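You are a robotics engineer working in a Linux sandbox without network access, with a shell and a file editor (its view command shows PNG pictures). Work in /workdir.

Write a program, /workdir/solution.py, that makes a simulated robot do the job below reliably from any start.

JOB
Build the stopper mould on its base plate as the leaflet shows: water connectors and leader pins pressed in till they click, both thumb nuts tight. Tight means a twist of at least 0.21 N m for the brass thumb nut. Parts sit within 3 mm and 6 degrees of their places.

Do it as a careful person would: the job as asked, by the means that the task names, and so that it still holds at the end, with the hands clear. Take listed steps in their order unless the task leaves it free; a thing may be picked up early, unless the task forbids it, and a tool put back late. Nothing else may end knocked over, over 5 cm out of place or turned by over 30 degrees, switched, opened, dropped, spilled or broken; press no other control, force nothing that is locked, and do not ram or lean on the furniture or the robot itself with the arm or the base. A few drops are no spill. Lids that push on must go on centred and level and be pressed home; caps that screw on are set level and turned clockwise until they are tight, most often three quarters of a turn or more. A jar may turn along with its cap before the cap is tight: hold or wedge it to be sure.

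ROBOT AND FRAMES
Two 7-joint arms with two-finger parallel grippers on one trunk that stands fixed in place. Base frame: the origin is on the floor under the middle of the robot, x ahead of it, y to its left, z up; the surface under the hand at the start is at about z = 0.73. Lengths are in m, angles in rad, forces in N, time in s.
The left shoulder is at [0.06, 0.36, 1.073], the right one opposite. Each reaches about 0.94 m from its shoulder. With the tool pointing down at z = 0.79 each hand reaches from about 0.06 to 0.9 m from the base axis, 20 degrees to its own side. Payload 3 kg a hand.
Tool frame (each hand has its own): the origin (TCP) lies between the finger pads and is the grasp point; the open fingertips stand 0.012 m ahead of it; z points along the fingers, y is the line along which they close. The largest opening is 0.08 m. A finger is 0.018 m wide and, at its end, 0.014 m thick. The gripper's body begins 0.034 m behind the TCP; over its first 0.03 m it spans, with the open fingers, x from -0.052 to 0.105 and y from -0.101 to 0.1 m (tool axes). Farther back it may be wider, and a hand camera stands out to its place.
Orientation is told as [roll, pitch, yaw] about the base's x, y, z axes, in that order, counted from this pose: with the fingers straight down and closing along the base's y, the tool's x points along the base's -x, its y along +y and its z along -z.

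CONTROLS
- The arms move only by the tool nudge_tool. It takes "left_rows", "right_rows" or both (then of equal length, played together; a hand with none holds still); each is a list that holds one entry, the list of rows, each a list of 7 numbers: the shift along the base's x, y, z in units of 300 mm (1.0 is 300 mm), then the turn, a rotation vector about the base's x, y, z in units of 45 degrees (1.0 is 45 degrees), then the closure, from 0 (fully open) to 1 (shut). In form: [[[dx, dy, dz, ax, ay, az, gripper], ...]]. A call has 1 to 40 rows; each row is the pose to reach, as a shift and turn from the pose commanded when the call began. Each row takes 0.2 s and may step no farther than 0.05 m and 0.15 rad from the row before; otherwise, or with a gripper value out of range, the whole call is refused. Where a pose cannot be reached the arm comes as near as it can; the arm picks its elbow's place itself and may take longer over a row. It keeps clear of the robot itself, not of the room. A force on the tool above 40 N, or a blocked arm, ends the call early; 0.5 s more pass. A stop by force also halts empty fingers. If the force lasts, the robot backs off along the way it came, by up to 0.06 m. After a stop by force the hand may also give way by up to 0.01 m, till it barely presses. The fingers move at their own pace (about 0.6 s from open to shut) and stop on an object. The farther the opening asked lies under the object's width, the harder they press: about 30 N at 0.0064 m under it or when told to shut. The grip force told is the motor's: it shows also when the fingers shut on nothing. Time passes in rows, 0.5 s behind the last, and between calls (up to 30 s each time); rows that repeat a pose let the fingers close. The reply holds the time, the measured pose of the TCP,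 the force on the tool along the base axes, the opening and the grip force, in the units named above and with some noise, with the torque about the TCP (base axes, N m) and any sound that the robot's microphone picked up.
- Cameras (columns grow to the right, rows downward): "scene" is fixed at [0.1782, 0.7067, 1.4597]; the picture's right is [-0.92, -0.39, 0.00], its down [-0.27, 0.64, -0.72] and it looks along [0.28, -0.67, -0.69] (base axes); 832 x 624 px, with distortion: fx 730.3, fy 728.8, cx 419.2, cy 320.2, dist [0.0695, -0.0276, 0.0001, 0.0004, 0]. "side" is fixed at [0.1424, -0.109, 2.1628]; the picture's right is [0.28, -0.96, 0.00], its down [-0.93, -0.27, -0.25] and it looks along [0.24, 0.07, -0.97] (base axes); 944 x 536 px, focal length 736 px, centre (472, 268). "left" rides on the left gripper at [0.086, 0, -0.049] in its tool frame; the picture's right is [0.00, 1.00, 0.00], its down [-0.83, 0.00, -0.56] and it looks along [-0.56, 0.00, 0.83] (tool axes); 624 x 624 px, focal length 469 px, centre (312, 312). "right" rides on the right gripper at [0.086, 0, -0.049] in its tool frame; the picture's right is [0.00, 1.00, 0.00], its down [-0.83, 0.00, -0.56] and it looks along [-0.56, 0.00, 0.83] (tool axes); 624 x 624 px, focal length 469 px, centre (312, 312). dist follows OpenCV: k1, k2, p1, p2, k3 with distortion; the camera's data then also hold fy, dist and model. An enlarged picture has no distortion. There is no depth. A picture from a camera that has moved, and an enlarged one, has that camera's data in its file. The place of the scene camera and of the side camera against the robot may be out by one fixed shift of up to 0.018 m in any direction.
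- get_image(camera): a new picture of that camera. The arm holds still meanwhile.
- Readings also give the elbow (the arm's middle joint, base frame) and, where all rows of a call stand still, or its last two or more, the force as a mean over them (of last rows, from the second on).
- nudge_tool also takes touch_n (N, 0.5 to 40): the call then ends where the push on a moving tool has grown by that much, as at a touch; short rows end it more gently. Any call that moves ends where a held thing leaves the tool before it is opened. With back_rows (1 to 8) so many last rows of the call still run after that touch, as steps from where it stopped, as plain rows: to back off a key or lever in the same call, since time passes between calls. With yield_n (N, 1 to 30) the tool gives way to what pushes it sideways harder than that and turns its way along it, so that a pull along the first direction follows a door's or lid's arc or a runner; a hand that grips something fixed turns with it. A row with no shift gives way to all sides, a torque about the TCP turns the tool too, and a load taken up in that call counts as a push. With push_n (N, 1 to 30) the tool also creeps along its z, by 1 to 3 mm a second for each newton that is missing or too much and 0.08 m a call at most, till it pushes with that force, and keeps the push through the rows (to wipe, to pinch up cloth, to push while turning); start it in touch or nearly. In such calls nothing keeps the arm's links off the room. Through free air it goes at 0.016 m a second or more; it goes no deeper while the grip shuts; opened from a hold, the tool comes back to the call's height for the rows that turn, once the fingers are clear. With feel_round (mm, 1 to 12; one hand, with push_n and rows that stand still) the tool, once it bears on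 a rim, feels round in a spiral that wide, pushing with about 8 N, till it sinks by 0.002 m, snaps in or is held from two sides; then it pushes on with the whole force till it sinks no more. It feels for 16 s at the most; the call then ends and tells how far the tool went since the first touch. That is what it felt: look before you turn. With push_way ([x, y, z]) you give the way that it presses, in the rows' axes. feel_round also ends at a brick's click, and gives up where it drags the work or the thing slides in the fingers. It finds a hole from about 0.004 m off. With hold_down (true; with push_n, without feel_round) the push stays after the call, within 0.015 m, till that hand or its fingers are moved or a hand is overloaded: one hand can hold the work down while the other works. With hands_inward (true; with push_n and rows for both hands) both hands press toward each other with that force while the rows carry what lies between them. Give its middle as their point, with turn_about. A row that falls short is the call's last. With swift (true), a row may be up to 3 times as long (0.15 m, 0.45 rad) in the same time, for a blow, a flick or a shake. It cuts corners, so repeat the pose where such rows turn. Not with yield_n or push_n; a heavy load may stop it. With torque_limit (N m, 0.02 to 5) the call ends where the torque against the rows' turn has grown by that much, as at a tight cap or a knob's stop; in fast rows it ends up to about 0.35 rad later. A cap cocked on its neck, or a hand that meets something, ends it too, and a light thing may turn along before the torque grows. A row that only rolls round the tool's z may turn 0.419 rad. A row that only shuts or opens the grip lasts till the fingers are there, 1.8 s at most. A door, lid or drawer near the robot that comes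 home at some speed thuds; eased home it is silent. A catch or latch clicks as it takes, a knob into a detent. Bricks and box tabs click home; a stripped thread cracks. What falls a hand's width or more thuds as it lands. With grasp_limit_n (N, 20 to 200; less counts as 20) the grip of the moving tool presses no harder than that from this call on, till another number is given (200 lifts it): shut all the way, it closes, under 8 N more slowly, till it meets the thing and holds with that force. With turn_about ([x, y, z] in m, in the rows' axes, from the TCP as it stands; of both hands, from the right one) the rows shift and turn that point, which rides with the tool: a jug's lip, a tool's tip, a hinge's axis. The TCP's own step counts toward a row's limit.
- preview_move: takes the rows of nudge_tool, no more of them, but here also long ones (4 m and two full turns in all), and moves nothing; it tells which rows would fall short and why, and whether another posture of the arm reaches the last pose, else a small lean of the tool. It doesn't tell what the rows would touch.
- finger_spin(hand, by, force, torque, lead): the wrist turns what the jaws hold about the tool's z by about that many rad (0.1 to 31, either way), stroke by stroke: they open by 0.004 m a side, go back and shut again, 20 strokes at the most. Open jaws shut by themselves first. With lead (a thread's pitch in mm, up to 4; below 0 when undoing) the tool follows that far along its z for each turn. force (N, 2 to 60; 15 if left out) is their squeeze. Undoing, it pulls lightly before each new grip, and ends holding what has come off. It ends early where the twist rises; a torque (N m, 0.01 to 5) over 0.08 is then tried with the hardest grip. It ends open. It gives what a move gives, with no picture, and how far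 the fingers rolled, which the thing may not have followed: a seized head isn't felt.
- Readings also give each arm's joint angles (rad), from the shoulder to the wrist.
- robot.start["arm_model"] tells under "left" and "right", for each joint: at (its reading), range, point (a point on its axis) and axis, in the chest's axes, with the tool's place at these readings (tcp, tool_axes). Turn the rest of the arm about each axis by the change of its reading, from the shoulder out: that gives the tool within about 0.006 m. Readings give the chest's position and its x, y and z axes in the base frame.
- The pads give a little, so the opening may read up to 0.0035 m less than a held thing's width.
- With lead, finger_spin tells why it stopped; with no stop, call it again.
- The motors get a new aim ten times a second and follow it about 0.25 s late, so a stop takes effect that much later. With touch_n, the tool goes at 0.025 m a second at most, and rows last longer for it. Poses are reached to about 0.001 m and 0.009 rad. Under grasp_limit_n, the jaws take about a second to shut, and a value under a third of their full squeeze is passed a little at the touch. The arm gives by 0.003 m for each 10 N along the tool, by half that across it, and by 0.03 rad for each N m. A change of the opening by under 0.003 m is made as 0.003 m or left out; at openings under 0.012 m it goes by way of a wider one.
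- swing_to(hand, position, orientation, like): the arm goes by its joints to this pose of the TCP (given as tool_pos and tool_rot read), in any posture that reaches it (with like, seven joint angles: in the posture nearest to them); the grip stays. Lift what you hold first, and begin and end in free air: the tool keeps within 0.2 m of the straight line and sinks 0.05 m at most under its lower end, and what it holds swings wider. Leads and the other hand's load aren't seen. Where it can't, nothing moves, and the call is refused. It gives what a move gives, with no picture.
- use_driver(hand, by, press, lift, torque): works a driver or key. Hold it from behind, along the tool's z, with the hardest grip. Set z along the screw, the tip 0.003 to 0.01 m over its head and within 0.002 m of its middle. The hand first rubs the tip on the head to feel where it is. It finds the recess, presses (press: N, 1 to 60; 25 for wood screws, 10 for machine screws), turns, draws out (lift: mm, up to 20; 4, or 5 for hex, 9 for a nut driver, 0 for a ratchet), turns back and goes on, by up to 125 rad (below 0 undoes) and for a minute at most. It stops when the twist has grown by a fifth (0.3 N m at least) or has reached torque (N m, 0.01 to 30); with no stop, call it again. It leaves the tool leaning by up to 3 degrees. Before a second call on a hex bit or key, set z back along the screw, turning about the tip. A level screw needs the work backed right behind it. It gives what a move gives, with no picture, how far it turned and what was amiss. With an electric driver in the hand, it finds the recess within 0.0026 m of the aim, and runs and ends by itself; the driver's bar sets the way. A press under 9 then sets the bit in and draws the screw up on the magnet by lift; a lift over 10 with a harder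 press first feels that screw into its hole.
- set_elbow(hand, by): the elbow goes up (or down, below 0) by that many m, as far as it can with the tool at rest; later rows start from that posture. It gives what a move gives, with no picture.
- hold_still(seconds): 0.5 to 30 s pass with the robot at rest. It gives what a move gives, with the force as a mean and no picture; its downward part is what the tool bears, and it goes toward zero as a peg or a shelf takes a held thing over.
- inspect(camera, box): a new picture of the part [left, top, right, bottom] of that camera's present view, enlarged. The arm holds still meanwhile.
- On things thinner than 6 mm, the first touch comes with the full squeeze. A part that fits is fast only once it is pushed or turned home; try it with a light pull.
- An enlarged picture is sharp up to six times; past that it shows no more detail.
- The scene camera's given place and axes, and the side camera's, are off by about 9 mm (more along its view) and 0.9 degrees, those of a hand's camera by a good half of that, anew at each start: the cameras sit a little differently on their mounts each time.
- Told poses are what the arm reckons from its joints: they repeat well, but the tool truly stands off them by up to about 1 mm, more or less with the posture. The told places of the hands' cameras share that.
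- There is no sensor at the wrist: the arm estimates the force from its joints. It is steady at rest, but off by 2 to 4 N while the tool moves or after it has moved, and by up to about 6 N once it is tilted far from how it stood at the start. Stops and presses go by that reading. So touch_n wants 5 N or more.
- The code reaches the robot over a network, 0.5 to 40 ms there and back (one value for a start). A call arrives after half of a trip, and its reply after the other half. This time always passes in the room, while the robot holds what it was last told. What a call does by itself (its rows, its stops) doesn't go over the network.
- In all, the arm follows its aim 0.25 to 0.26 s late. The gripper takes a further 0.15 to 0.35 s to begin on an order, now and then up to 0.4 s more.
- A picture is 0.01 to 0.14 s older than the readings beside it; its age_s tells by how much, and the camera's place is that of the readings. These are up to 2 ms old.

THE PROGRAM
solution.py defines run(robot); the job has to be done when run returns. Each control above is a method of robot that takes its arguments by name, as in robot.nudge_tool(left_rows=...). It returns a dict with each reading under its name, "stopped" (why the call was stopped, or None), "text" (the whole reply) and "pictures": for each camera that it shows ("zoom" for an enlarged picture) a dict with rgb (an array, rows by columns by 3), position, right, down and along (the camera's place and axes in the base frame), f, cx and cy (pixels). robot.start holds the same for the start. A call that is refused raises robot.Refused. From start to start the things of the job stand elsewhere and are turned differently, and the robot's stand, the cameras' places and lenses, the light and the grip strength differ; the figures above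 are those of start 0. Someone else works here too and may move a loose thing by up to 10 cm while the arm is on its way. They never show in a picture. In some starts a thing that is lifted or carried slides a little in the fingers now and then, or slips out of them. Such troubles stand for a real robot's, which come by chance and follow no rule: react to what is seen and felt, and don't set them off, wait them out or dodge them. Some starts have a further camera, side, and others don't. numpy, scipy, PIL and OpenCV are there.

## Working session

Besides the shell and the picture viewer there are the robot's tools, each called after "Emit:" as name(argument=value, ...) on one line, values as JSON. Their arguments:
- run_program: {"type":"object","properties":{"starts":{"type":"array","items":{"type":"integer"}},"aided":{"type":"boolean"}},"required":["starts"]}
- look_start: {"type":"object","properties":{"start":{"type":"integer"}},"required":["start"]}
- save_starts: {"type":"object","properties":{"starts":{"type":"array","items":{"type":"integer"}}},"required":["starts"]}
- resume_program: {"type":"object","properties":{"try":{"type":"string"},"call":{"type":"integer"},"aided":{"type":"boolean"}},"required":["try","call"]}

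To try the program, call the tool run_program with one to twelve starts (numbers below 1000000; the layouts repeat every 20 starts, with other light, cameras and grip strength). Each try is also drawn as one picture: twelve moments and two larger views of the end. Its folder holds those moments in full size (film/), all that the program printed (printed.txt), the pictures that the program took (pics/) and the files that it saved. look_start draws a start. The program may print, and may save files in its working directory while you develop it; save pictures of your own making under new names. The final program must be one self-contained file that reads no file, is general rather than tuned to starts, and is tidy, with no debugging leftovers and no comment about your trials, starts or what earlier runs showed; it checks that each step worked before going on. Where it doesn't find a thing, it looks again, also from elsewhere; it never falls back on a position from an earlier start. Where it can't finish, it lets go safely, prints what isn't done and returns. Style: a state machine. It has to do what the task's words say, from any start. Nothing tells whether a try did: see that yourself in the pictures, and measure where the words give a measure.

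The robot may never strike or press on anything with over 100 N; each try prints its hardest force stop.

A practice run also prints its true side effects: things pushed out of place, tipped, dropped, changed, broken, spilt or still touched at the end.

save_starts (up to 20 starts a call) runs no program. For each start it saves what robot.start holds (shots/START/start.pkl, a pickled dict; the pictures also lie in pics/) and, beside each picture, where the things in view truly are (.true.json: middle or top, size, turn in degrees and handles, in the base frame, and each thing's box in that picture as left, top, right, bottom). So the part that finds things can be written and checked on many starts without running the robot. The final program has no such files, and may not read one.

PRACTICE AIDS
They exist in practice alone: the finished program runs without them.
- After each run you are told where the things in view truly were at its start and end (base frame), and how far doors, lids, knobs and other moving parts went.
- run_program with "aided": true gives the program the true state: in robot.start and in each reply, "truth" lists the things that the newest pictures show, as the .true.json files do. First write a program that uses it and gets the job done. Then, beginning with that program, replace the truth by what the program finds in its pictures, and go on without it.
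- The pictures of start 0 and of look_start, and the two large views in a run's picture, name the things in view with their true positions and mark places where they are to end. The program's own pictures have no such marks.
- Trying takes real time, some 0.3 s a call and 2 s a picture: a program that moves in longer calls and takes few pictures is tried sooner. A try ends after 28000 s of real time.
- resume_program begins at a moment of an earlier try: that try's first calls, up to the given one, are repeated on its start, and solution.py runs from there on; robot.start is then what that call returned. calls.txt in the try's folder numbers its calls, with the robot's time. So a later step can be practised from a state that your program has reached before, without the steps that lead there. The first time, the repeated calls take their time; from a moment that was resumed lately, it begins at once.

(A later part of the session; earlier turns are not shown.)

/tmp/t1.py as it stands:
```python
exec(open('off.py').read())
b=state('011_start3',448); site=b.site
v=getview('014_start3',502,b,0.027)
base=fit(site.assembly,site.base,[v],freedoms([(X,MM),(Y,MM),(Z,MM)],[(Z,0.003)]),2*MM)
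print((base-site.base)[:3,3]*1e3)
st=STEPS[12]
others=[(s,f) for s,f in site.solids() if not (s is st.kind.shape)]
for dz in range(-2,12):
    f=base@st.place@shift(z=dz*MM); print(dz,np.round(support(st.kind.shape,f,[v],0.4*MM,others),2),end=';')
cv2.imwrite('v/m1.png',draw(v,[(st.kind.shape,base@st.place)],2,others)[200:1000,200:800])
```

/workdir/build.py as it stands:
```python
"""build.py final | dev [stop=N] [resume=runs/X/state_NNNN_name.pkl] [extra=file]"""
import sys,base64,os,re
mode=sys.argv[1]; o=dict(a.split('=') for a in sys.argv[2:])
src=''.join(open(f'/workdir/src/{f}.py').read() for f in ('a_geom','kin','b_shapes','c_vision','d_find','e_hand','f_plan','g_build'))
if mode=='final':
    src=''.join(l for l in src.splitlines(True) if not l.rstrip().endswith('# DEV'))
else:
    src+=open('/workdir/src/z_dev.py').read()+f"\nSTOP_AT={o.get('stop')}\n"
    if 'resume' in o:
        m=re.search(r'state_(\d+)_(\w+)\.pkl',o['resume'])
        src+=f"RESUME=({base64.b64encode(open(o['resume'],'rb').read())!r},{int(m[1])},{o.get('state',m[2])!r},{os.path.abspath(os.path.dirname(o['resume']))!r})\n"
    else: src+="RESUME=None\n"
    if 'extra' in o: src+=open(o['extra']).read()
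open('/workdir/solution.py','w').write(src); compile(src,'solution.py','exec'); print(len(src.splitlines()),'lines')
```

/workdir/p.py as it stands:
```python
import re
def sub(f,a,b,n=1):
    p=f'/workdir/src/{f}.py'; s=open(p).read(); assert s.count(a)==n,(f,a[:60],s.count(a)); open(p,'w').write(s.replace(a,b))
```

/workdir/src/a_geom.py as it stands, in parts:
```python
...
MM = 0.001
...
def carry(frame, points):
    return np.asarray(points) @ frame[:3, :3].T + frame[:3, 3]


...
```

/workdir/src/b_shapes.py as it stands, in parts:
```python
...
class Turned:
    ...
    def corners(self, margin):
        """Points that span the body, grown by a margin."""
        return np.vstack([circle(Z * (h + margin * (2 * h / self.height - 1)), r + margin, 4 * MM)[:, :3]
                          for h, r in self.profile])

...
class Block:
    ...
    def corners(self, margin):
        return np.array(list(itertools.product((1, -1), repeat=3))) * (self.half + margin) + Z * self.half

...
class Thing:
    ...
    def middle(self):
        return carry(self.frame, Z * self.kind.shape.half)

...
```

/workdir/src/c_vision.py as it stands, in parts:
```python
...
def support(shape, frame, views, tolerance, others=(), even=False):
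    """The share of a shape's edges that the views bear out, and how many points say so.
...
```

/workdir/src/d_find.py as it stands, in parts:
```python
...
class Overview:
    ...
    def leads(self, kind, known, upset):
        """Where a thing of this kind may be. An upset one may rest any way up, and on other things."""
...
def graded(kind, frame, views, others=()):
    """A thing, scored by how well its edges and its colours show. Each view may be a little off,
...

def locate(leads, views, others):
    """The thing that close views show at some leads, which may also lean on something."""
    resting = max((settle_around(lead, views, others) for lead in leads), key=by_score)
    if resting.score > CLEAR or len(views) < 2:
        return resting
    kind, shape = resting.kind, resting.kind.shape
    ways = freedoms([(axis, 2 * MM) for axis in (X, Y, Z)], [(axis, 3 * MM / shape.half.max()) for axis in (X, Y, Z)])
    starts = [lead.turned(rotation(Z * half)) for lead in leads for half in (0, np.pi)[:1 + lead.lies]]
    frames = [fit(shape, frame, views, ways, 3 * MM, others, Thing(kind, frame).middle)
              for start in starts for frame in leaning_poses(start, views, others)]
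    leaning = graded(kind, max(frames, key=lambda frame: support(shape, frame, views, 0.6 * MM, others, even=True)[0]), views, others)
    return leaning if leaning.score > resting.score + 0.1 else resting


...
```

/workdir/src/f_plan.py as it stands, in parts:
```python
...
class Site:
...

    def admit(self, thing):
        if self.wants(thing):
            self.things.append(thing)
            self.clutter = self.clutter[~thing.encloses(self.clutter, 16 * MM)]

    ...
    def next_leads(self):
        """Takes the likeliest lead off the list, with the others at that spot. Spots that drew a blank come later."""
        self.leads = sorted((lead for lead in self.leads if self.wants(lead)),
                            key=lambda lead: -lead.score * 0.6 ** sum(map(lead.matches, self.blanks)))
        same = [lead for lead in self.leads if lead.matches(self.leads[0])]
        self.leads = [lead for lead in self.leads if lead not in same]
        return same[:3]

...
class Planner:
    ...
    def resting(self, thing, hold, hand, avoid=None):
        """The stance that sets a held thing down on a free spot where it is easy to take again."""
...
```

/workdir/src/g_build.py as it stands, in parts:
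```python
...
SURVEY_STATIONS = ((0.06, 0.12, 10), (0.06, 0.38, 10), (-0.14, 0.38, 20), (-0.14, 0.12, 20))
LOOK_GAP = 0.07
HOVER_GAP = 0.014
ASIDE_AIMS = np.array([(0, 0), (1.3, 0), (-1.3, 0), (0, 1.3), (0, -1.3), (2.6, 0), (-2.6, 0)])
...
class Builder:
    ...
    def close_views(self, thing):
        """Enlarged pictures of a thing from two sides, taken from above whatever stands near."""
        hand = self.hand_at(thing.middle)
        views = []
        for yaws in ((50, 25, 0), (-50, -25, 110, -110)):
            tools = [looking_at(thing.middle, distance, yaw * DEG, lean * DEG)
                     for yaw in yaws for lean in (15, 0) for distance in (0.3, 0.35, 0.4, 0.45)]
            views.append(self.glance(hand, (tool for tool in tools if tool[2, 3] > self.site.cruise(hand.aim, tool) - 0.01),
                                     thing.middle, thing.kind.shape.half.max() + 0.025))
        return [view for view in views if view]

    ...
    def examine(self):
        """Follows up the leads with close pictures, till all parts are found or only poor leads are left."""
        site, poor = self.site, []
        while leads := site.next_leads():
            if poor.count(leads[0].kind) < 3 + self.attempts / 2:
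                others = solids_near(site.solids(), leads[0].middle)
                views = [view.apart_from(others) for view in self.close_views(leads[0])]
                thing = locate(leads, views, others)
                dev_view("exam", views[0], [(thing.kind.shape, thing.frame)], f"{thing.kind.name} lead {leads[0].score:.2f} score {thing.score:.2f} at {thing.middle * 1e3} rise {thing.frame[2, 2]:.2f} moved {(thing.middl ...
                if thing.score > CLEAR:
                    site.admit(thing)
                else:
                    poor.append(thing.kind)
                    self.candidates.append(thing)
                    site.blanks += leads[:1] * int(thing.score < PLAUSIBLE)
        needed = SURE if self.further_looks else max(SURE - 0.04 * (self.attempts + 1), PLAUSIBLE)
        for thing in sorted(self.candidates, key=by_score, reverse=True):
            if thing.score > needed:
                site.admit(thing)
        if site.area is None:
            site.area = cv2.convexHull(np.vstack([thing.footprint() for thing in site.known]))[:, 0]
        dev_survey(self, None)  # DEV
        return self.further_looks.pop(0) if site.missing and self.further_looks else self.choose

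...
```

```bash
cd /workdir; cat src/a_geom.py src/b_shapes.py
```

```text
"""Builds the stopper mould on its base plate, following the leaflet.

Lengths are in metres unless a name or comment says mm; poses are 4 x 4 matrices.
"""
import contextlib
import copy
import itertools
from dataclasses import dataclass, field

import cv2
import numpy as np
from scipy.optimize import least_squares
from scipy.spatial import cKDTree
from scipy.spatial.transform import Rotation

MM = 0.001
DEG = np.pi / 180
X, Y, Z = np.eye(3)


# ---------------------------------------------------------------- geometry

def rotation(vector):
    return cv2.Rodrigues(np.asarray(vector, float))[0]


def rotation_vector(matrix):
    return Rotation.from_matrix(matrix).as_rotvec()


def pose(turn=None, place=(0, 0, 0)):
    result = np.eye(4)
    if turn is not None:
        result[:3, :3] = turn
    result[:3, 3] = place
    return result


def shift(x=0.0, y=0.0, z=0.0):
    return pose(None, (x, y, z))


def spin(axis, angle):
    return pose(rotation(axis * angle))


def inverse(frame):
    return pose(frame[:3, :3].T, -frame[:3, :3].T @ frame[:3, 3])


def carry(frame, points):
    return np.asarray(points) @ frame[:3, :3].T + frame[:3, 3]


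def unit(vectors):
    return vectors / (np.linalg.norm(vectors, axis=-1, keepdims=True) + 1e-12)


def heading(frame, axis=0):
    return np.arctan2(frame[1, axis], frame[0, axis])


def gap(a, b):
    """Distance and angle between two poses."""
    return (np.linalg.norm(a[:3, 3] - b[:3, 3]),
            np.linalg.norm(rotation_vector(a[:3, :3] @ b[:3, :3].T)))


def align(a, b):
    """The smallest rotation that takes direction a to direction b."""
    axis = np.cross(a, b)
    return rotation(unit(axis) * np.arctan2(np.linalg.norm(axis), np.dot(a, b)))


DOWNWARD = pose(np.diag([-1.0, 1.0, -1.0]))


def tool_down(place, yaw=0.0, lean=0.0):
    """The tool pointing down; a positive lean raises its camera."""
    return shift(*place) @ spin(Z, yaw) @ spin(Y, lean) @ DOWNWARD


# ---------------------------------------------------------------- shapes

def circle(centre, radius, spacing):
    """Points and tangents of a level circle."""
    count = 4 * max(3, int(np.pi / 2 * radius / spacing))
    angles = np.arange(count) * 2 * np.pi / count
    outward = np.c_[np.cos(angles), np.sin(angles), np.zeros(count)]
    return np.hstack([centre + radius * outward, np.cross(Z, outward)])


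def line(a, b, spacing):
    """Points and tangents of a straight edge."""
    a, b = np.asarray(a, float), np.asarray(b, float)
    count = max(1, int(np.linalg.norm(b - a) / spacing))
    along = (np.arange(count)[:, None] + 0.5) / count
    return np.hstack([a + (b - a) * along, np.tile(unit(b - a), (count, 1))])


def trace(polygon, spacing):
    """Evenly spaced points round a polygon."""
    closed = np.vstack([polygon, polygon[:1]])
    way = np.r_[0, np.cumsum(np.linalg.norm(np.diff(closed, axis=0), axis=1))]
    stops = np.linspace(0, way[-1], int(np.clip(way[-1] / spacing, 12, 400)), endpoint=False)
    return np.stack([np.interp(stops, way, values) for values in closed.T], axis=1)


class Turned:
    """A body of revolution about z. The profile lists (height, radius) in mm."""

    SPACING = 1.2 * MM

    def __init__(self, profile, bore=0.0, reversible=False):
        self.profile = np.array(profile, float) * MM
        self.bore, self.reversible = bore * MM, reversible
        self.height, radius = self.profile.max(axis=0)
        self.half = np.array([radius, radius, self.height / 2])
        self.walls = np.array([[*a, *b] for a, b in itertools.pairwise(self.profile) if b[0] > a[0]])
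        steps = [point for i, point in enumerate(self.profile) if i in (0, len(profile) - 1)
                 or point[0] in (self.profile[i - 1, 0], self.profile[i + 1, 0])]
        self.rims = np.vstack([circle(Z * h, r, self.SPACING) for h, r in steps])
        self.mouths = [circle(Z * h, self.bore, self.SPACING) for h in (0, self.height)]

    def radius_at(self, height):
        return np.interp(height, *self.profile.T, left=0, right=0)

    def corners(self, margin):
        """Points that span the body, grown by a margin."""
        return np.vstack([circle(Z * (h + margin * (2 * h / self.height - 1)), r + margin, 4 * MM)[:, :3]
                          for h, r in self.profile])

    def surface(self):
        """Points all over the body, for keeping clear of it."""
        heights = np.linspace(0, self.height, int(self.height / (4 * MM)) + 2)
        rings = (*self.profile, *zip(heights, self.radius_at(heights)))
        return np.vstack([circle(Z * h, r, 2 * MM)[:, :3] for h, r in rings])

    def edges(self, eye):
        """The edges that show from a point, as rows of point and tangent."""
        distance = np.hypot(*eye[:2]) + 1e-9
        toward = np.array([*eye[:2] / distance, 0])
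        across = np.cross(Z, toward)
        found = [self.rims]
        for h0, r0, h1, r1 in self.walls:
            cosine = (r0 + (r1 - r0) / (h1 - h0) * (eye[2] - h0)) / distance
            for side in (1, -1) if abs(cosine) < 0.9 else ():
                outward = cosine * toward + side * np.sqrt(1 - cosine ** 2) * across
                found.append(line(Z * h0 + r0 * outward, Z * h1 + r1 * outward, self.SPACING))
        if self.bore and not 0 < eye[2] < self.height:
            found.append(self.mouths[int(eye[2] > 0)])
        found = np.vstack(found)
        mouth = np.hypot(found[:, 0], found[:, 1]) < self.bore + 1e-6
        return found[mouth | ~self.hides(found[:, :3], eye)]

    def hides(self, points, eye):
        """Which points lie behind the body, seen from the eye."""
        ray = (eye - points)[:, None]
        start = points[:, None]
        h0, r0, h1, r1 = self.walls.T
        ends = (np.stack([h0 + 0.2 * MM, h1 - 0.2 * MM])[:, None] - start[..., 2]) / (ray[..., 2] + 1e-12)
        first, last = np.maximum(ends.min(0), 0), np.minimum(ends.max(0), 1)
        nearest = -np.sum(start[..., :2] * ray[..., :2], -1) / (np.sum(ray[..., :2] ** 2, -1) + 1e-12)
        at = start + ray * np.clip(nearest, first, last)[..., None]
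        radius = r0 + (r1 - r0) * (at[..., 2] - h0) / (h1 - h0)
        return np.any((first < last) & (np.hypot(at[..., 0], at[..., 1]) < radius - 0.25 * MM), axis=1)

    def skin(self, eye, low, high):
        """Points of the surface between two heights that face the eye."""
        heights, angles = np.meshgrid(np.linspace(low, high, 7)[1:-1], np.arange(12) * np.pi / 6)
        outward = np.c_[np.cos(angles.ravel()), np.sin(angles.ravel()), np.zeros(angles.size)]
        points = outward * self.radius_at(heights.ravel())[:, None] + Z * heights.ravel()[:, None]
        found = [points[np.sum(unit(eye - points) * outward, axis=1) > 0.3]]
        for end, facing in ((0, eye[2] < 0), (-1, eye[2] > self.height)):
            h, r = self.profile[end]
            if facing and low <= h <= high:
                found.append(circle(Z * h, (r + self.bore) / 2, 2 * MM)[:, :3])
        found = np.vstack(found)
        return found[~self.hides(found, eye)]

    def attitudes(self):
        """The ways in which it can rest on a level surface."""
        result = {"upright": pose()}
        h, r = self.profile.T
        if not self.reversible and self.height < 15 * r[-1]:
            result["inverted"] = shift(z=self.height) @ spin(X, np.pi)
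        ahead = h > self.height / 2
        slope = max(np.min((r[i] - r[~ahead]) / (h[i] - h[~ahead])) for i in np.flatnonzero(ahead))
        lying = spin(Y, np.pi / 2 - np.arctan(slope)) @ shift(z=-self.height / 2)
        result["lying"] = shift(z=-carry(lying, np.c_[r, 0 * r, h])[:, 2].min()) @ lying
        return result

    def resting_up(self, up):
        """Which way is up, in its own axes, once it has sunk into the attitude nearest to this one."""
        rise = min((1, -1, self.attitudes()["lying"][2, 2]), key=lambda z: abs(np.arcsin(z) - np.arcsin(0.999 * up[2])))
        return unit(up * [1, 1, 0]) * np.sqrt(1 - rise ** 2) + Z * rise


class Block:
    """A box standing on z = 0 with holes along x, given as (x, radius of the rim) in mm."""

    SPACING = 2.5 * MM

    def __init__(self, size, holes=(), blind=(), floors=()):
        self.half = np.array(size) * MM / 2
        self.height, self.reversible = 2 * self.half[2], not blind and not floors
        self.holes = [(s * x * MM, r * MM) for x, r in (*holes, *blind) for s in ((1, -1) if x else (1,))]
        through = [(s * x * MM, r * MM) for x, r in (*holes, *floors) for s in ((1, -1) if x else (1,))]
        self.mouths = [np.vstack([np.zeros((0, 6))] + [circle([x, 0, z], r, 2 * MM) for x, r in found])
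                       for z, found in ((0, through), (self.height, self.holes))]
        self.sides = []
        for along, a, b in ((0, 1, 2), (1, 0, 2), (2, 0, 1)):
            for sa, sb in itertools.product((1, -1), repeat=2):
                na, nb = np.eye(3)[a] * sa, np.eye(3)[b] * sb
                middle = (na + nb + Z) * self.half
                reach = np.eye(3)[along] * self.half
                self.sides.append((middle, na, nb, line(middle - reach, middle + reach, self.SPACING)))

    def corners(self, margin):
        return np.array(list(itertools.product((1, -1), repeat=3))) * (self.half + margin) + Z * self.half

    def surface(self):
        grid = np.stack(np.meshgrid(*(np.linspace(-1, 1, int(h / (3 * MM)) + 2) for h in self.half)), -1)
        rim = trace(np.array([(1, 1, 2), (1, -1, 2), (-1, -1, 2), (-1, 1, 2)]) * self.half, 1.5 * MM)
        return np.vstack([(grid[np.abs(grid).max(axis=-1) == 1] + Z) * self.half, rim])

    def edges(self, eye):
        found = [edge for middle, na, nb, edge in self.sides
                 if max(unit(eye - middle) @ na, unit(eye - middle) @ nb) > 0.08]
        if not 0 < eye[2] < self.height:
            found.append(self.mouths[int(eye[2] > 0)])
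        return np.vstack([np.zeros((0, 6))] + found)

    def hides(self, points, eye):
        half = self.half - 0.3 * MM
        ends = (np.stack([-half, half])[:, None] + Z * self.half - points) / (eye - points + 1e-12)
        return np.maximum(ends.min(0).max(1), 0) < np.minimum(ends.max(0).min(1), 1)

    def skin(self, eye, low, high):
        grid = np.array(list(itertools.product(np.linspace(-0.85, 0.85, 8), (-0.7, 0.7))))
        found = []
        for axis, sign in itertools.product(range(3), (1, -1)):
            points = (np.insert(grid, axis, sign, axis=1) + Z) * self.half
            if unit(eye - points.mean(axis=0))[axis] * sign > 0.4:
                found.append(points)
        return np.vstack([np.zeros((0, 3))] + found)

    def attitudes(self):
        result = {"upright": pose()}
        if not self.reversible:
            result["inverted"] = shift(z=self.height) @ spin(X, np.pi)
        if self.half[2] > 0.4 * self.half.max():
            result["lying"] = shift(z=self.half[0]) @ spin(Y, np.pi / 2) @ shift(z=-self.half[2])
            result["sideways"] = shift(z=self.half[1]) @ spin(X, np.pi / 2) @ shift(z=-self.half[2])
        return result

    def resting_up(self, up):
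        return np.sign(up) * (np.abs(up) == np.abs(up).max())


class Assembly:
    """The base plate with its posts, and the parts on it as (shape, pose). The origin is on the plate's
    face, midway between the posts; x runs along them toward the IN port, y toward the ports."""

    PORTS = np.array([[34, 58, 0], [-34, 58, 0]]) * MM
    SLAB = (Block((244, 122, 16)), shift(0, 17 * MM, -16 * MM))
    POSTS = [(shape, shift(x=side * x * MM)) for side in (1, -1) for x, shape in (
        (86, Turned([(0, 5), (101, 5), (102, 4)])), (50, Turned([(0, 6), (48.5, 6), (50, 4.5)])))]

    def __init__(self, parts=()):
        self.members = [self.SLAB, *self.POSTS, *parts]

    def edges(self, eye):
        found = [circle(port, 13 * MM, 1.5 * MM) for port in self.PORTS]
        for shape, frame in self.members:
            edges = shape.edges(carry(inverse(frame), eye))[::1 if isinstance(shape, Block) else 2]
            found.append(np.hstack([carry(frame, edges[:, :3]), edges[:, 3:] @ frame[:3, :3].T]))
        found = np.vstack(found)
        found = found[found[:, 2] > -1e-6]
        return found[~self.hides(found[:, :3], eye)]

    def hides(self, points, eye):
        return np.any([shape.hides(carry(inverse(frame), points), carry(inverse(frame), eye))
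                       for shape, frame in self.members], axis=0)

    def surface(self):
        return np.vstack([carry(frame, shape.surface()) for shape, frame in self.members])


@dataclass(frozen=True, eq=False)
class Kind:
    """A kind of thing. Its paint lists (colour, lowest height, highest height), and
    the fingertips go as far as 'grip' under its top; all in mm."""

    name: str
    shape: object
    paint: tuple = ()
    grip: float = 0.0
    count: int = 1
    rests: str = "upright"


CONNECTOR = Turned([(0, 3.9), (1.1, 5), (12, 5), (12, 8.3), (12.7, 8.8), (27.3, 8.8), (28, 8.3), (28, 4.5),
                    (32.8, 4.5), (33.8, 3.5), (35, 3.5), (36, 4.5), (40.5, 4.5), (41, 4)])
BLUE_CONNECTOR, RED_CONNECTOR = (
    Kind(f"{colour} connector", CONNECTOR, ((colour, 12, 28), ("brass", 1, 12), ("brass", 28, 40)), 12, 1, "lying")
    for colour in ("blue", "red"))
EJECTOR_PLATE = Kind("black ejector plate", Block((128, 56, 14), [(50, 7.6)], [(0, 8.3), (26, 8.3)]),
                     (("black", 0, 14),), 10)
EJECTOR_PIN = Kind("ejector pin", Turned([(0, 7), (6, 7), (6, 4), (87, 4), (88, 3)]), (("steel", 12, 88),), 18, 3)
RETAINER_PLATE = Kind("red retainer plate", Block((128, 56, 10), [(0, 5.9), (26, 5.9), (50, 7.6)]),
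                      (("red", 0, 10),), 8)
SPRING = Kind("return spring", Turned([(0, 12.5), (2.5, 12.5), (2.5, 11.3), (22, 11.3), (22, 12.5), (24.5, 12.5)],
                                      6.5, True), (("yellow", 0, 24.5),), 9, 2)
RISER = Kind("riser block", Block((40, 56, 50), [(0, 7)]), (("green", 0, 50),), 13, 2)
CORE_PLATE = Kind("silver core plate", Block((212, 56, 18), [(86, 6.8)], [(0, 11.9), (26, 11.9), (50, 7.2)],
                                             [(0, 5.7), (26, 5.7)]), (("steel", 0, 18),), 14)
LEADER_PIN = Kind("leader pin", Turned([(0, 4.8), (1.2, 6), (13, 6), (13, 8), (21.6, 8), (21.6, 7.6), (22.7, 6),
                                        (37, 6), (41, 4)]), (("jet", 0, 41),), 16, 2, "lying")
CORE = Kind("copper core", Turned([(0, 11), (6, 11), (6, 8.6), (32.5, 7.7), (34, 6.3)], 4.3),
            (("copper", 0, 34),), 16, 3)
CLAMP_PLATE = Kind("blue clamp plate", Block((212, 56, 10), [(0, 10.1), (26, 10.1), (50, 9.7), (86, 6.8)]),
                   (("blue", 0, 10),), 8)
NUT = Kind("thumb nut", Turned([(0, 9), (12, 9), (15, 13.8), (27, 13.8), (28, 13)], 5.6), (("brass", 0, 28),), 9, 2)
PIN_RACK = Kind("pin rack", Block((124, 34, 16), blind=[(0, 8.3), (45, 8.3)]), (("cream", 0, 16),))
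LONG_RACK = Kind("long rack", Block((178, 34, 16), blind=[(24, 6.6), (72, 6.6)]), (("cream", 0, 16),))
BASE_PLATE = Kind("base plate", Assembly.SLAB[0])
PIN_POCKETS = [shift(x * MM, 0, 5 * MM) for x in (-45, 0, 45)]


@dataclass(frozen=True)
class Step:
    """One part's place on the base plate, and the height at which its foot meets what guides it; in mm."""

    kind: Kind
    x: float
    y: float
    z: float
    mouth: float
    finish: str = "lay"

    @property
    def place(self):
        return shift(self.x * MM, self.y * MM, self.z * MM)


STEPS = (
    Step(BLUE_CONNECTOR, 34, 58, -12, 0, "press"),
    Step(RED_CONNECTOR, -34, 58, -12, 0, "press"),
    Step(EJECTOR_PLATE, 0, 0, 0, 50),
    *(Step(EJECTOR_PIN, x, 0, 8, 14) for x in (0, 26, -26)),
    Step(RETAINER_PLATE, 0, 0, 14, 96),
    *(Step(SPRING, x, 0, 24, 50) for x in (50, -50)),
    *(Step(RISER, x, 0, 0, 102) for x in (86, -86)),
    Step(CORE_PLATE, 0, 0, 50, 102),
    *(Step(LEADER_PIN, x, 0, 55, 68, "press") for x in (50, -50)),
    *(Step(CORE, x, 0, 62, 96) for x in (0, 26, -26)),
    Step(CLAMP_PLATE, 0, 0, 68, 102),
    *(Step(NUT, x, 0, 78, 102, "screw") for x in (86, -86)),
)
PARTS = tuple(dict.fromkeys(step.kind for step in STEPS))


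@dataclass(eq=False)
class Thing:
    """One thing on the bench, and how well the pictures bore it out."""

    kind: Kind
    frame: np.ndarray
    score: float = 0.0

    @property
    def middle(self):
        return carry(self.frame, Z * self.kind.shape.half)

    @property
    def top(self):
        return carry(self.frame, self.kind.shape.corners(0))[:, 2].max()

    @property
    def up(self):
        return self.kind.shape.resting_up(self.frame[2, :3])

    @property
    def lies(self):
        return abs(self.up[2]) < 0.9

    @property
    def stands(self):
        return self.up[2] >= 0.9

    @property
    def has_heading(self):
        return self.lies or isinstance(self.kind.shape, Block)

    def turned(self, turn):
        """The thing after a rotation about its middle."""
        return Thing(self.kind, pose(turn, self.middle) @ shift(*-self.middle) @ self.frame)

    def straightened(self):
        """The thing as it would rest if nothing tilted it."""
        return self.turned(align(self.frame[:3, :3] @ self.up, Z))

    def footprint(self, margin=0.0):
        """The outline seen from above, as a convex polygon."""
        corners = carry(self.frame, self.kind.shape.corners(margin))
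        return cv2.convexHull(corners[:, :2].astype(np.float32))[:, 0]

    def matches(self, other):
        """Whether another is of the same kind, and at about the same spot."""
        return self.kind is other.kind and np.linalg.norm((self.middle - other.middle)[:2]) < 0.02

    def encloses(self, points, margin):
        half = self.kind.shape.half
        return np.all(np.abs(carry(inverse(self.frame), points) - Z * half) < half + margin, axis=-1)
```

```bash
cd /workdir; cat t1.py; cat exams.py | head -60; cat src/z_dev.py | head -130; cat flow.sh
```

```text
exec(open('bench.py').read())
for run in SETS[int(sys.argv[1])::int(sys.argv[2])]:
    s=int(run.split('start')[1]); V,base=survey_of(run); site=Site(base); t0=time.time()
    site.update(V,False); dt=time.time()-t0
    T=truth_of(s)
    def true(t): return any(k is t.kind and np.linalg.norm(c[:2]-t.middle[:2])<0.008 for k,c in T)
    out=[f"{ab(t.kind)}{'' if true(t) else '?'}:{t.score:.2f}" for t in site.things]
    seq=[]
    while L:=site.next_leads():
        l=L[0]; ok=true(l) or (l.kind in (BLUE_CONNECTOR,RED_CONNECTOR) and l.score>0.45)
        seq.append(f"{ab(l.kind)}{'' if ok else 'X'}:{l.score:.2f}")
        if ok: site.admit(l)
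    print(run,f'{dt:.0f}s',*out,'\n    ',*seq,'LACKS',[ab(k) for k in (*PARTS,PIN_RACK,LONG_RACK) if site.lacks(k)],flush=True)
# collects the examinations of a run: (call, leads, views, others, thing)
exec(open('off.py').read())
import re
def exams(run):
    ins=[int(l.split()[0]) for l in open(f'/workdir/runs/{run}/calls.txt') if l.split()[-1]=='inspect']
    log=[(int(m[1]),m[2],float(m[3]),float(m[4])) for m in re.finditer(r'#(\d+) exam: (.*) lead ([\d.]+) score ([\d.]+)',open(f'/workdir/runs/{run}/log.txt').read())]
    fs=sorted(glob.glob(f'/workdir/runs/{run}/state_*.pkl'))
    for i,f in enumerate(fs):
        if not f.endswith('_examine.pkl'): continue
        b=restore(open(f,'rb').read(),None,os.path.dirname(f)); c=int(os.path.basename(f)[6:10]); end=int(os.path.basename(fs[i+1])[6:10]) if i+1<len(fs) else 1e9
        mine=[e for e in log if c<e[0]<=end]
        while mine and (L:=b.site.next_leads()):
            e=mine[0]
            if L[0].kind.name!=e[1] or abs(L[0].score-e[2])>0.006: continue
            mine.pop(0); hand=b.hands[int(L[0].middle[1] < min(b.site.base[1, 3], 0.1))]
            V=[view_at(run,k,b,hand) for k in ins if c<k<=e[0]]; c=e[0]
            O=solids_near(b.site.solids(),L[0].middle)
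            yield e,L,V,O


# ---------------------------------------------------------------- development only
import pickle, time, io, base64
np.set_printoptions(precision=2, suppress=True, linewidth=170)
SHARED = {k.name: k for k in (*PARTS, PIN_RACK, LONG_RACK, BASE_PLATE)}
SHARED.update({f"step{i}": s for i, s in enumerate(STEPS)})
CALLS = [0]
REFS = {}


class Spy:
    def __init__(self, robot):
        self.robot, self.start, self.Refused = robot, robot.start, robot.Refused

    def __getattr__(self, name):
        def call(**kw):
            CALLS[0] += 1
            r = getattr(self.robot, name)(**kw)
            self.last = r
            extra = {k: v for k, v in r.items() if not k.startswith(("left_", "right_", "chest", "text", "pictures", "truth", "time_s", "stopped")) and "joints allow" not in k and "stops so far" not in k}
            opts = {k: v for k, v in kw.items() if k in ("touch_n", "push_n", "feel_round", "by", "torque", "torque_limit", "yield_n")}
            h = kw.get("hand") or ("left" if "left_rows" in kw else "right")
            if name not in ("get_image", "inspect") and (opts or extra or r.get("stopped") or abs(r[h + "_gripper_force"] - getattr(Spy, h, 0)) > 8):
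                print(f"    #{CALLS[0]} t={r['time_s']:.0f} {name} {h} {opts} z={r[h + '_tool_pos'][2]} F={r[h + '_force']} w={r[h + '_grip_width']} g={r[h + '_gripper_force']}", (r.get("stopped") or "").split("hand): ")[-1].replace("the force on the tool changed by as much as was asked", "TOUCH@").split("@")[0][:90], extra or "")
            if name not in ("get_image", "inspect"):
                setattr(Spy, h, r[h + "_gripper_force"])
            return r
        return call


class Saver(pickle.Pickler):
    def persistent_id(self, obj):
        if isinstance(obj, Spy):
            return "robot"
        if isinstance(obj, View):
            if id(obj) not in REFS:
                REFS[id(obj)] = len(REFS)
                with open(f"ref_{REFS[id(obj)]}.pkl", "wb") as f:
                    pickle.dump({k: v.astype(np.float16) if k == "image" else v for k, v in obj.__dict__.items() if k not in ("tensor", "heeded", "screens")}, f)
            return f"view:{REFS[id(obj)]}"
        if isinstance(obj, (Kind, Step)):
            return next(k for k, v in SHARED.items() if v is obj)
        if isinstance(obj, type) and obj.__name__ in globals() and obj.__module__ == Kind.__module__:
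            return "class:" + obj.__name__
        return None


def restore(data, robot, folder):
    class Loader(pickle.Unpickler):
        def persistent_load(self, key):
            if key.startswith("view:"):
                view = View.__new__(View)
                view.__dict__.update(pickle.load(open(f"{folder}/ref_{key[5:]}.pkl", "rb")), screens=[])
                view.image = view.image.astype(np.float32)
                return view
            return robot if key == "robot" else globals()[key[6:]] if key.startswith("class:") else SHARED[key]
    return Loader(io.BytesIO(data)).load()


def checkpoint(builder, state):
    name = state.__name__
    built = len(builder.site.built) if builder.site else -1
    if name == "choose" or name == "take":
        print(f"== #{CALLS[0]} {name} {built} {STEPS[built].kind.name if built < len(STEPS) else ''}" + (f" {builder.taking.hand.side}>{builder.placing.hand.side} aside={builder.moving_aside}" if name == "take" else "")) if name == "take" else None
    else:
        print(f"  - #{CALLS[0]} {name}")
    for hand in builder.hands:
        hand.reply = {k: v for k, v in hand.reply.items() if k not in ("pictures", "truth")}
    with open(f"state_{CALLS[0]:04d}_{name}.pkl", "wb") as f:
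        Saver(f).dump(builder)
    if STOP_AT is not None and name == "choose" and built >= STOP_AT:
        raise StopIteration


def dev_view(tag, view, items, text, others=()):
    print(f"    #{CALLS[0]} {tag}: {text}")
    im = np.clip(view.image[..., ::-1], 0, 255).astype(np.uint8).copy()
    for shape, frame in items:
        for p in view.edges_of(shape, frame, others)[1]:
            cv2.circle(im, tuple(int(x * 16) for x in p), 10, (255, 0, 255), -1, cv2.LINE_AA, 4)
    cv2.imwrite(f"dev_{CALLS[0]:04d}_{tag}.jpg", im)


def dev_masks(views):
    if len(views) < 9:
        cv2.imwrite(f"dev_{CALLS[0]:04d}_masks.jpg", np.hstack([np.clip(v.image[..., ::-1] * (0.35 + 0.65 * v.heeded[..., None]), 0, 255) for v in views[:3]]).astype(np.uint8))


def dev_survey(builder, pairs):
    site = builder.site
    print("base", site.base[:3, 3] * 1e3, heading(site.base) / DEG, "clutter", len(site.clutter))
    print(*[f"{''.join(w[0] for w in t.kind.name.split())}:{t.score:.2f}" for t in site.things])
    im = np.zeros((700, 450, 3), np.uint8)
    for pts, tint in ((site.clutter, (0.3, 0.6, 1)), (site.cloud()[len(site.clutter):], (1, 1, 0.5))):
        for p in pts[np.argsort(pts[:, 2])]:
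            cv2.circle(im, (int((p[0] - site.base[0, 3] + 0.3) * 500), int(350 - (p[1] - site.base[1, 3]) * 500)), 2, [float(c * min(255, 60 + (p[2] - site.level) * 1200)) for c in tint], -1)
    cv2.imwrite("dev_map.jpg", im)


import builtins
LOG = open("log.txt", "w")


def print(*a, **k):
    text = " ".join(map(str, a))
    LOG.write(text + "\n"); LOG.flush()
    if not text.startswith((" ", "==", "base ")) and text.count(":0.") < 5:
        builtins.print(f"#{CALLS[0]} {text[:150]}")


def run(robot):
    spy = Spy(robot)
    try:
        if RESUME is None:
            builder = Builder(spy)
            builder.run(builder.locate_base)
        else:
            CALLS[0] = RESUME[1]
            builder = restore(base64.b64decode(RESUME[0]), spy, RESUME[3])
            builder.run(getattr(builder, RESUME[2]))
    except StopIteration:
        pass
#!/bin/bash
# compact flow of a run's log
awk -F'#' -v a=${2:-0} -v b=${3:-99999} '{split($2,x," "); n=x[1]+0; if (n>0) cur=n; if (cur>=a && cur<=b) print}' /workdir/runs/$1/log.txt | grep "^==\|^  - \|exam:\|^[a-z_]*: " | python3 -c "
import sys,re
for l in sys.stdin:
    l=l.rstrip()
    if m:=re.match(r'== (#\d+) take (\d+) (.*) (\w)\w+>(\w)\w+ aside=(\w)',l): print('\n'+m[1],m[2],''.join(w[0] for w in m[3].split()),m[4]+m[5]+('A' if m[6]=='T' else ''),end='')
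    elif m:=re.search(r'exam: (.*) lead (\S+) score (\S+)',l): print(' x('+''.join(w[0] for w in m[1].split()),m[2][1:],m[3][1:]+')',end='')
    elif l.startswith('  - '):
        if l.split()[2] not in ('examine','carry_over','let_go','check','recover','insert','press','hand_over'): print('',l.split()[2],end='')
    elif not re.match(r'\w+:0',l): print(' ['+l[:70]+']',end='')
print()" | grep -v "^#[0-9]* [0-9]* [a-z]* [lr][lr]\( screw\)\?$"
```

```bash
cd /workdir; cp -r src src_v2; python3 - <<'E'
exec(open('p.py').read())
sub('d_find','''def locate(leads, views, others):
    """The thing that close views show at some leads, which may also lean on something."""''','''def locate(leads, views, others, level):
    """The thing that close views show at some leads. It may also lean on something that stands at this level."""''')
sub('d_find','''    leaning = graded(kind, max(frames, key=lambda frame: support(shape, frame, views, 0.6 * MM, others, even=True)[0]), views, others)
    return''','''    frames = [frame for frame in frames if carry(frame, shape.corners(0))[:, 2].min() > level - 2 * MM]
    best = max(frames, key=lambda frame: support(shape, frame, views, 0.6 * MM, others, even=True)[0], default=resting.frame)
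    leaning = graded(kind, best, views, others)
    return''')
sub('g_build','''LOOK_GAP = 0.07
''','''CLOSE_VIEWS = (((50, 25, 0), (15, 0)), ((-50, -25, 110, -110), (15, 0)), ((0, 20, -20), (-10, 40)))
LOOK_GAP = 0.07
''')
sub('g_build','''        """Enlarged pictures of a thing from two sides, taken from above whatever stands near."""''','''        """Enlarged pictures of a thing from above whatever stands near: from two sides, or three if it went astray."""''')
sub('g_build','''        for yaws in ((50, 25, 0), (-50, -25, 110, -110)):
''','''        for yaws, leans in CLOSE_VIEWS[:2 if self.site.area is None else 3]:
''')
sub('g_build','for yaw in yaws for lean in (15, 0) for','for yaw in yaws for lean in leans for')
sub('g_build','''                thing = locate(leads, views, others)
''','''                thing = locate(leads, views, others, site.level)
                thing.score *= site.trust(thing) * (1 if len(views) > 1 else 0.8)
''')
sub('f_plan','''    def admit(self, thing):
''','''    def trust(self, thing):
        """How far a sighting counts: less where it lies under what the first survey found to be clutter."""
        over = self.clutter[self.clutter[:, 2] > thing.top + 10 * MM, :2]
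        return 0.6 if self.area is not None and np.any(np.linalg.norm(over - thing.middle[:2], axis=1) < 6 * MM) else 1.0

    def admit(self, thing):
''')
sub('f_plan','key=lambda lead: -lead.score * 0.6 ** sum(map(lead.matches, self.blanks)))','key=lambda lead: -lead.score * self.trust(lead) * 0.6 ** sum(map(lead.matches, self.blanks)))')
E
python3 build.py dev; cat bench.py; (timeout 560 python3 t1.py 0 2 > /tmp/t1a.txt & timeout 560 python3 t1.py 1 2 > /tmp/t1b.txt; wait); cat /tmp/t1a.txt /tmp/t1b.txt
```

```text
2378 lines
exec(open('off.py').read())
FINGERS=[(Block((23,27,47)),shift(0,s*0.0545,-0.034)) for s in (1,-1)]
def truth_of(s):
    T={}
    for f in glob.glob(f'/workdir/shots/{s%20}/pics/*.true.json'):
        j=json.load(open(f))
        for t in (j if isinstance(j,list) else j.get('things',[])):
            c=t.get('centre') or t.get('top'); T[(t['name'],tuple(c))]=np.array(c)
    NAMES={'black ejector plate':EJECTOR_PLATE,'red retainer plate':RETAINER_PLATE,'silver core plate':CORE_PLATE,'blue clamp plate':CLAMP_PLATE,'copper core':CORE,'yellow return spring':SPRING,'green riser block':RISER,'black leader pin':LEADER_PIN,'brass thumb nut':NUT,'ejector pin':EJECTOR_PIN}
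    return [(NAMES[k[0]],v) for k,v in T.items()]
def survey_of(run):
    """views of the first survey, base"""
    fs=sorted(glob.glob(f'/workdir/runs/{run}/state_*.pkl'))
    if fs:
        i=[k for k,f in enumerate(fs) if f.endswith('_survey.pkl')][0]; c0,c1=(int(os.path.basename(f)[6:10]) for f in fs[i:i+2]); b=restore(open(fs[i],'rb').read(),None,os.path.dirname(fs[i]))
        cs=[int(l.split()[0]) for l in open(f'/workdir/runs/{run}/calls.txt') if l.split()[-1] in('get_image','inspect')]
        return [getview(run,picno(run,c),b) for c in cs if c0<c<=c1],b.site.base
    s=int(run.split('start')[1]); D=pickle.load(open(f'/workdir/runs/{run}/log.pkl','rb')); base,m=pickle.load(open(f'/tmp/cal{s}.pkl','rb')); V=[]
    for h in ('left','right'):
        P=[c for c in D['views'] if c['hand']==h]; px=P[0]['rgb'][:450].reshape(-1,3)+1.0; w=np.median(px/px.mean(1,keepdims=True),0)
        for c in P:
            if c['tag']=='survey':
                v=View(c,m[h],w); t=v.told@inverse(CAMERA); v.screens=[(a,t@b) for a,b in FINGERS]; V.append(v)
    return V,base
SETS=['017_start0','017_start2','017_start11','017_start14','015_start1','015_start4']+[os.path.basename(os.path.dirname(f)) for f in sorted(glob.glob('/workdir/runs/00[67]_start*/log.pkl')) if int(f.split('start')[1].split('/')[0]) not in (0,2,11,1,4)]
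017_start0 34s rb:0.95 rb:0.92 bcp:0.90 bep:0.89 rrp:0.88 scp:0.85 lr?:0.77 pr?:0.77 ep:0.74 ep:0.67 ep:0.69 
     rs:0.89 tn:0.89 tnX:0.87 rs:0.82 cc:0.82 cc:0.73 cc:0.67 bc:0.65 lp:0.64 lpX:0.64 rc:0.58 lpX:0.26 lpX:0.25 lpX:0.24 tnX:0.21 LACKS ['lp', 'tn']
017_start11 34s bep:0.93 rb:0.91 rrp:0.91 rb:0.90 scp:0.86 bcp:0.82 pr?:0.77 lr?:0.71 ep:0.70 ep:0.64 ep:0.62 
     tnX:0.91 tn:0.86 rs:0.84 rs:0.84 cc:0.74 cc:0.67 cc:0.65 bc:0.63 lp:0.57 lpX:0.56 lpX:0.51 rc:0.47 tnX:0.24 lpX:0.23 lpX:0.23 lpX:0.23 lpX:0.22 LACKS ['lp', 'tn']
015_start1 33s rb:0.95 bep:0.90 rrp:0.89 rb:0.88 bcp:0.86 lr?:0.84 scp:0.83 pr?:0.82 ep:0.79 ep:0.76 ep:0.72 
     tn:0.91 tnX:0.89 cc:0.87 cc:0.81 rs:0.81 rs:0.80 cc:0.79 bc:0.75 lpX:0.69 lp:0.69 rc:0.67 tnX:0.21 tnX:0.20 LACKS ['lp', 'tn']
006_start15 28s rrp:0.95 rb:0.93 lr?:0.85 bcp:0.84 bep:0.83 pr?:0.82 rb:0.81 scp:0.75 ep:0.66 ep:0.67 ep:0.67 
     tn:0.91 rs:0.90 tnX:0.85 cc:0.85 cc:0.77 bc:0.74 rs:0.73 cc:0.71 rc:0.67 lpX:0.66 lp:0.64 lpX:0.24 tnX:0.24 lpX:0.23 lpX:0.23 tnX:0.22 tnX:0.21 tnX:0.21 LACKS ['lp', 'tn']
006_start5 28s bep:0.89 bcp:0.88 rb:0.86 rrp:0.86 rb:0.84 lr?:0.81 scp:0.79 pr?:0.77 ep:0.66 ep:0.71 ep:0.62 
     rs:0.98 cc:0.87 tn:0.86 rs:0.84 tnX:0.81 cc:0.80 cc:0.68 bc:0.66 rc:0.62 lp:0.58 lpX:0.54 lpX:0.20 LACKS ['lp', 'tn']
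007_start12 29s bep:0.90 rrp:0.86 rb:0.83 rb:0.82 lr?:0.80 pr?:0.80 scp:0.79 bcp:0.77 ep:0.69 ep:0.65 ep:0.55 
     tnX:0.91 rs:0.89 tn:0.84 rs:0.82 cc:0.76 cc:0.72 cc:0.69 bc:0.66 rc:0.63 lp:0.48 lpX:0.46 tnX:0.21 LACKS ['lp', 'tn']
007_start3 29s rb:0.95 rb:0.91 bep:0.90 rrp:0.87 lr?:0.86 scp:0.86 bcp:0.83 pr?:0.82 ep:0.71 ep:0.72 ep:0.73 
     tn:0.91 rs:0.89 tnX:0.88 cc:0.87 rs:0.85 cc:0.76 bc:0.75 cc:0.71 rc:0.70 lp:0.65 lpX:0.60 lpX:0.25 lpX:0.21 LACKS ['lp', 'tn']
007_start7 29s rb:0.86 rb:0.84 bcp:0.83 lr?:0.82 bep:0.82 pr?:0.80 rrp:0.80 scp:0.70 ep:0.63 ep:0.66 ep:0.67 
     tnX:0.86 rs:0.86 tn:0.85 rs:0.81 cc:0.78 cc:0.77 bc:0.69 rc:0.68 cc:0.65 lp:0.62 lpX:0.58 lpX:0.23 lpX:0.22 LACKS ['lp', 'tn']
007_start9 27s rb:0.95 rb:0.91 rrp:0.88 bcp:0.87 scp:0.85 lr?:0.83 pr?:0.81 bep:0.70 ep:0.59 ep:0.64 ep:0.59 
     tnX:0.91 tn:0.86 rs:0.85 cc:0.82 rs:0.79 cc:0.76 cc:0.76 bc:0.71 lpX:0.68 rc:0.67 lp:0.44 lpX:0.32 lpX:0.24 lpX:0.22 tnX:0.21 lpX:0.21 tnX:0.20 LACKS ['lp', 'tn']
017_start2 35s rb:0.90 bep:0.86 rrp:0.85 bcp:0.84 scp:0.82 rb:0.82 lr?:0.73 pr?:0.71 ep:0.56 ep:0.57 ep:0.55 
     tnX:0.85 cc:0.84 rs:0.83 tn:0.82 rs:0.78 cc:0.68 cc:0.56 bc:0.49 rc:0.49 lpX:0.48 lp:0.44 lpX:0.26 lpX:0.22 LACKS ['lp', 'tn']
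017_start14 33s bcp:0.91 rrp:0.87 rb:0.83 scp:0.82 bep:0.79 rb:0.77 lr?:0.73 pr?:0.70 ep:0.65 ep:0.56 ep:0.58 
     rs:0.94 tn:0.88 tnX:0.85 rs:0.78 cc:0.62 cc:0.59 cc:0.59 bc:0.56 rc:0.49 lpX:0.47 lp:0.41 LACKS ['lp', 'tn']
015_start4 33s bep:0.92 rb:0.89 bcp:0.88 lr?:0.86 rrp:0.82 pr?:0.82 rb:0.80 scp:0.79 ep:0.80 ep:0.79 ep:0.75 
     tnX:0.94 tn:0.89 rs:0.87 cc:0.84 rs:0.84 cc:0.83 cc:0.83 bc:0.78 lpX:0.67 rc:0.65 lp:0.60 lpX:0.28 tnX:0.22 tnX:0.21 LACKS ['lp', 'tn']
006_start17 29s rb:0.94 bep:0.92 rb:0.87 bcp:0.87 rrp:0.86 scp:0.86 pr?:0.84 lr?:0.83 ep:0.67 ep:0.73 ep:0.70 
     tnX:0.94 tn:0.91 rs:0.86 cc:0.81 rs:0.77 cc:0.72 bc:0.71 cc:0.70 lp:0.68 rc:0.66 lpX:0.58 lpX:0.36 lpX:0.28 lpX:0.24 tnX:0.21 LACKS ['lp', 'tn']
007_start10 29s rrp:0.92 rb:0.89 bep:0.89 rb:0.87 bcp:0.84 scp:0.83 pr?:0.82 lr?:0.82 ep:0.69 ep:0.65 ep:0.74 
     tnX:0.93 cc:0.88 tn:0.87 rs:0.85 rs:0.78 cc:0.77 cc:0.71 bc:0.68 lpX:0.64 lp:0.63 rc:0.62 lpX:0.25 lpX:0.25 lpX:0.23 tnX:0.22 lpX:0.21 lpX:0.20 LACKS ['lp', 'tn']
007_start13 30s rb:0.93 bep:0.91 rb:0.83 lr?:0.82 pr?:0.81 rrp:0.81 scp:0.81 bcp:0.79 ep:0.65 ep:0.67 ep:0.63 
     tnX:0.90 tn:0.89 rs:0.83 rs:0.82 cc:0.79 cc:0.76 bc:0.69 cc:0.69 lpX:0.65 rc:0.57 lp:0.53 lpX:0.27 lpX:0.23 lpX:0.22 tnX:0.22 lpX:0.21 lpX:0.20 LACKS ['lp', 'tn']
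007_start6 30s rb:0.95 bep:0.93 rb:0.88 rrp:0.85 scp:0.84 bcp:0.82 lr?:0.80 pr?:0.78 ep:0.66 ep:0.67 ep:0.69 
     tn:0.95 tnX:0.93 rs:0.82 cc:0.82 cc:0.82 rs:0.78 cc:0.78 bc:0.72 rc:0.63 lpX:0.55 lp:0.52 lpX:0.26 tnX:0.25 lpX:0.25 lpX:0.24 lpX:0.24 lpX:0.23 lpX:0.22 LACKS ['lp', 'tn']
007_start8 29s bep:0.97 rb:0.89 rb:0.86 rrp:0.84 lr?:0.83 scp:0.83 pr?:0.82 bcp:0.81 ep:0.65 ep:0.71 ep:0.70 
     tnX:0.89 rs:0.84 tn:0.81 rs:0.79 cc:0.73 cc:0.72 cc:0.67 bc:0.66 lp:0.62 rc:0.60 lpX:0.59 lpX:0.27 tnX:0.26 tnX:0.22 tnX:0.22 LACKS ['lp', 'tn']
```

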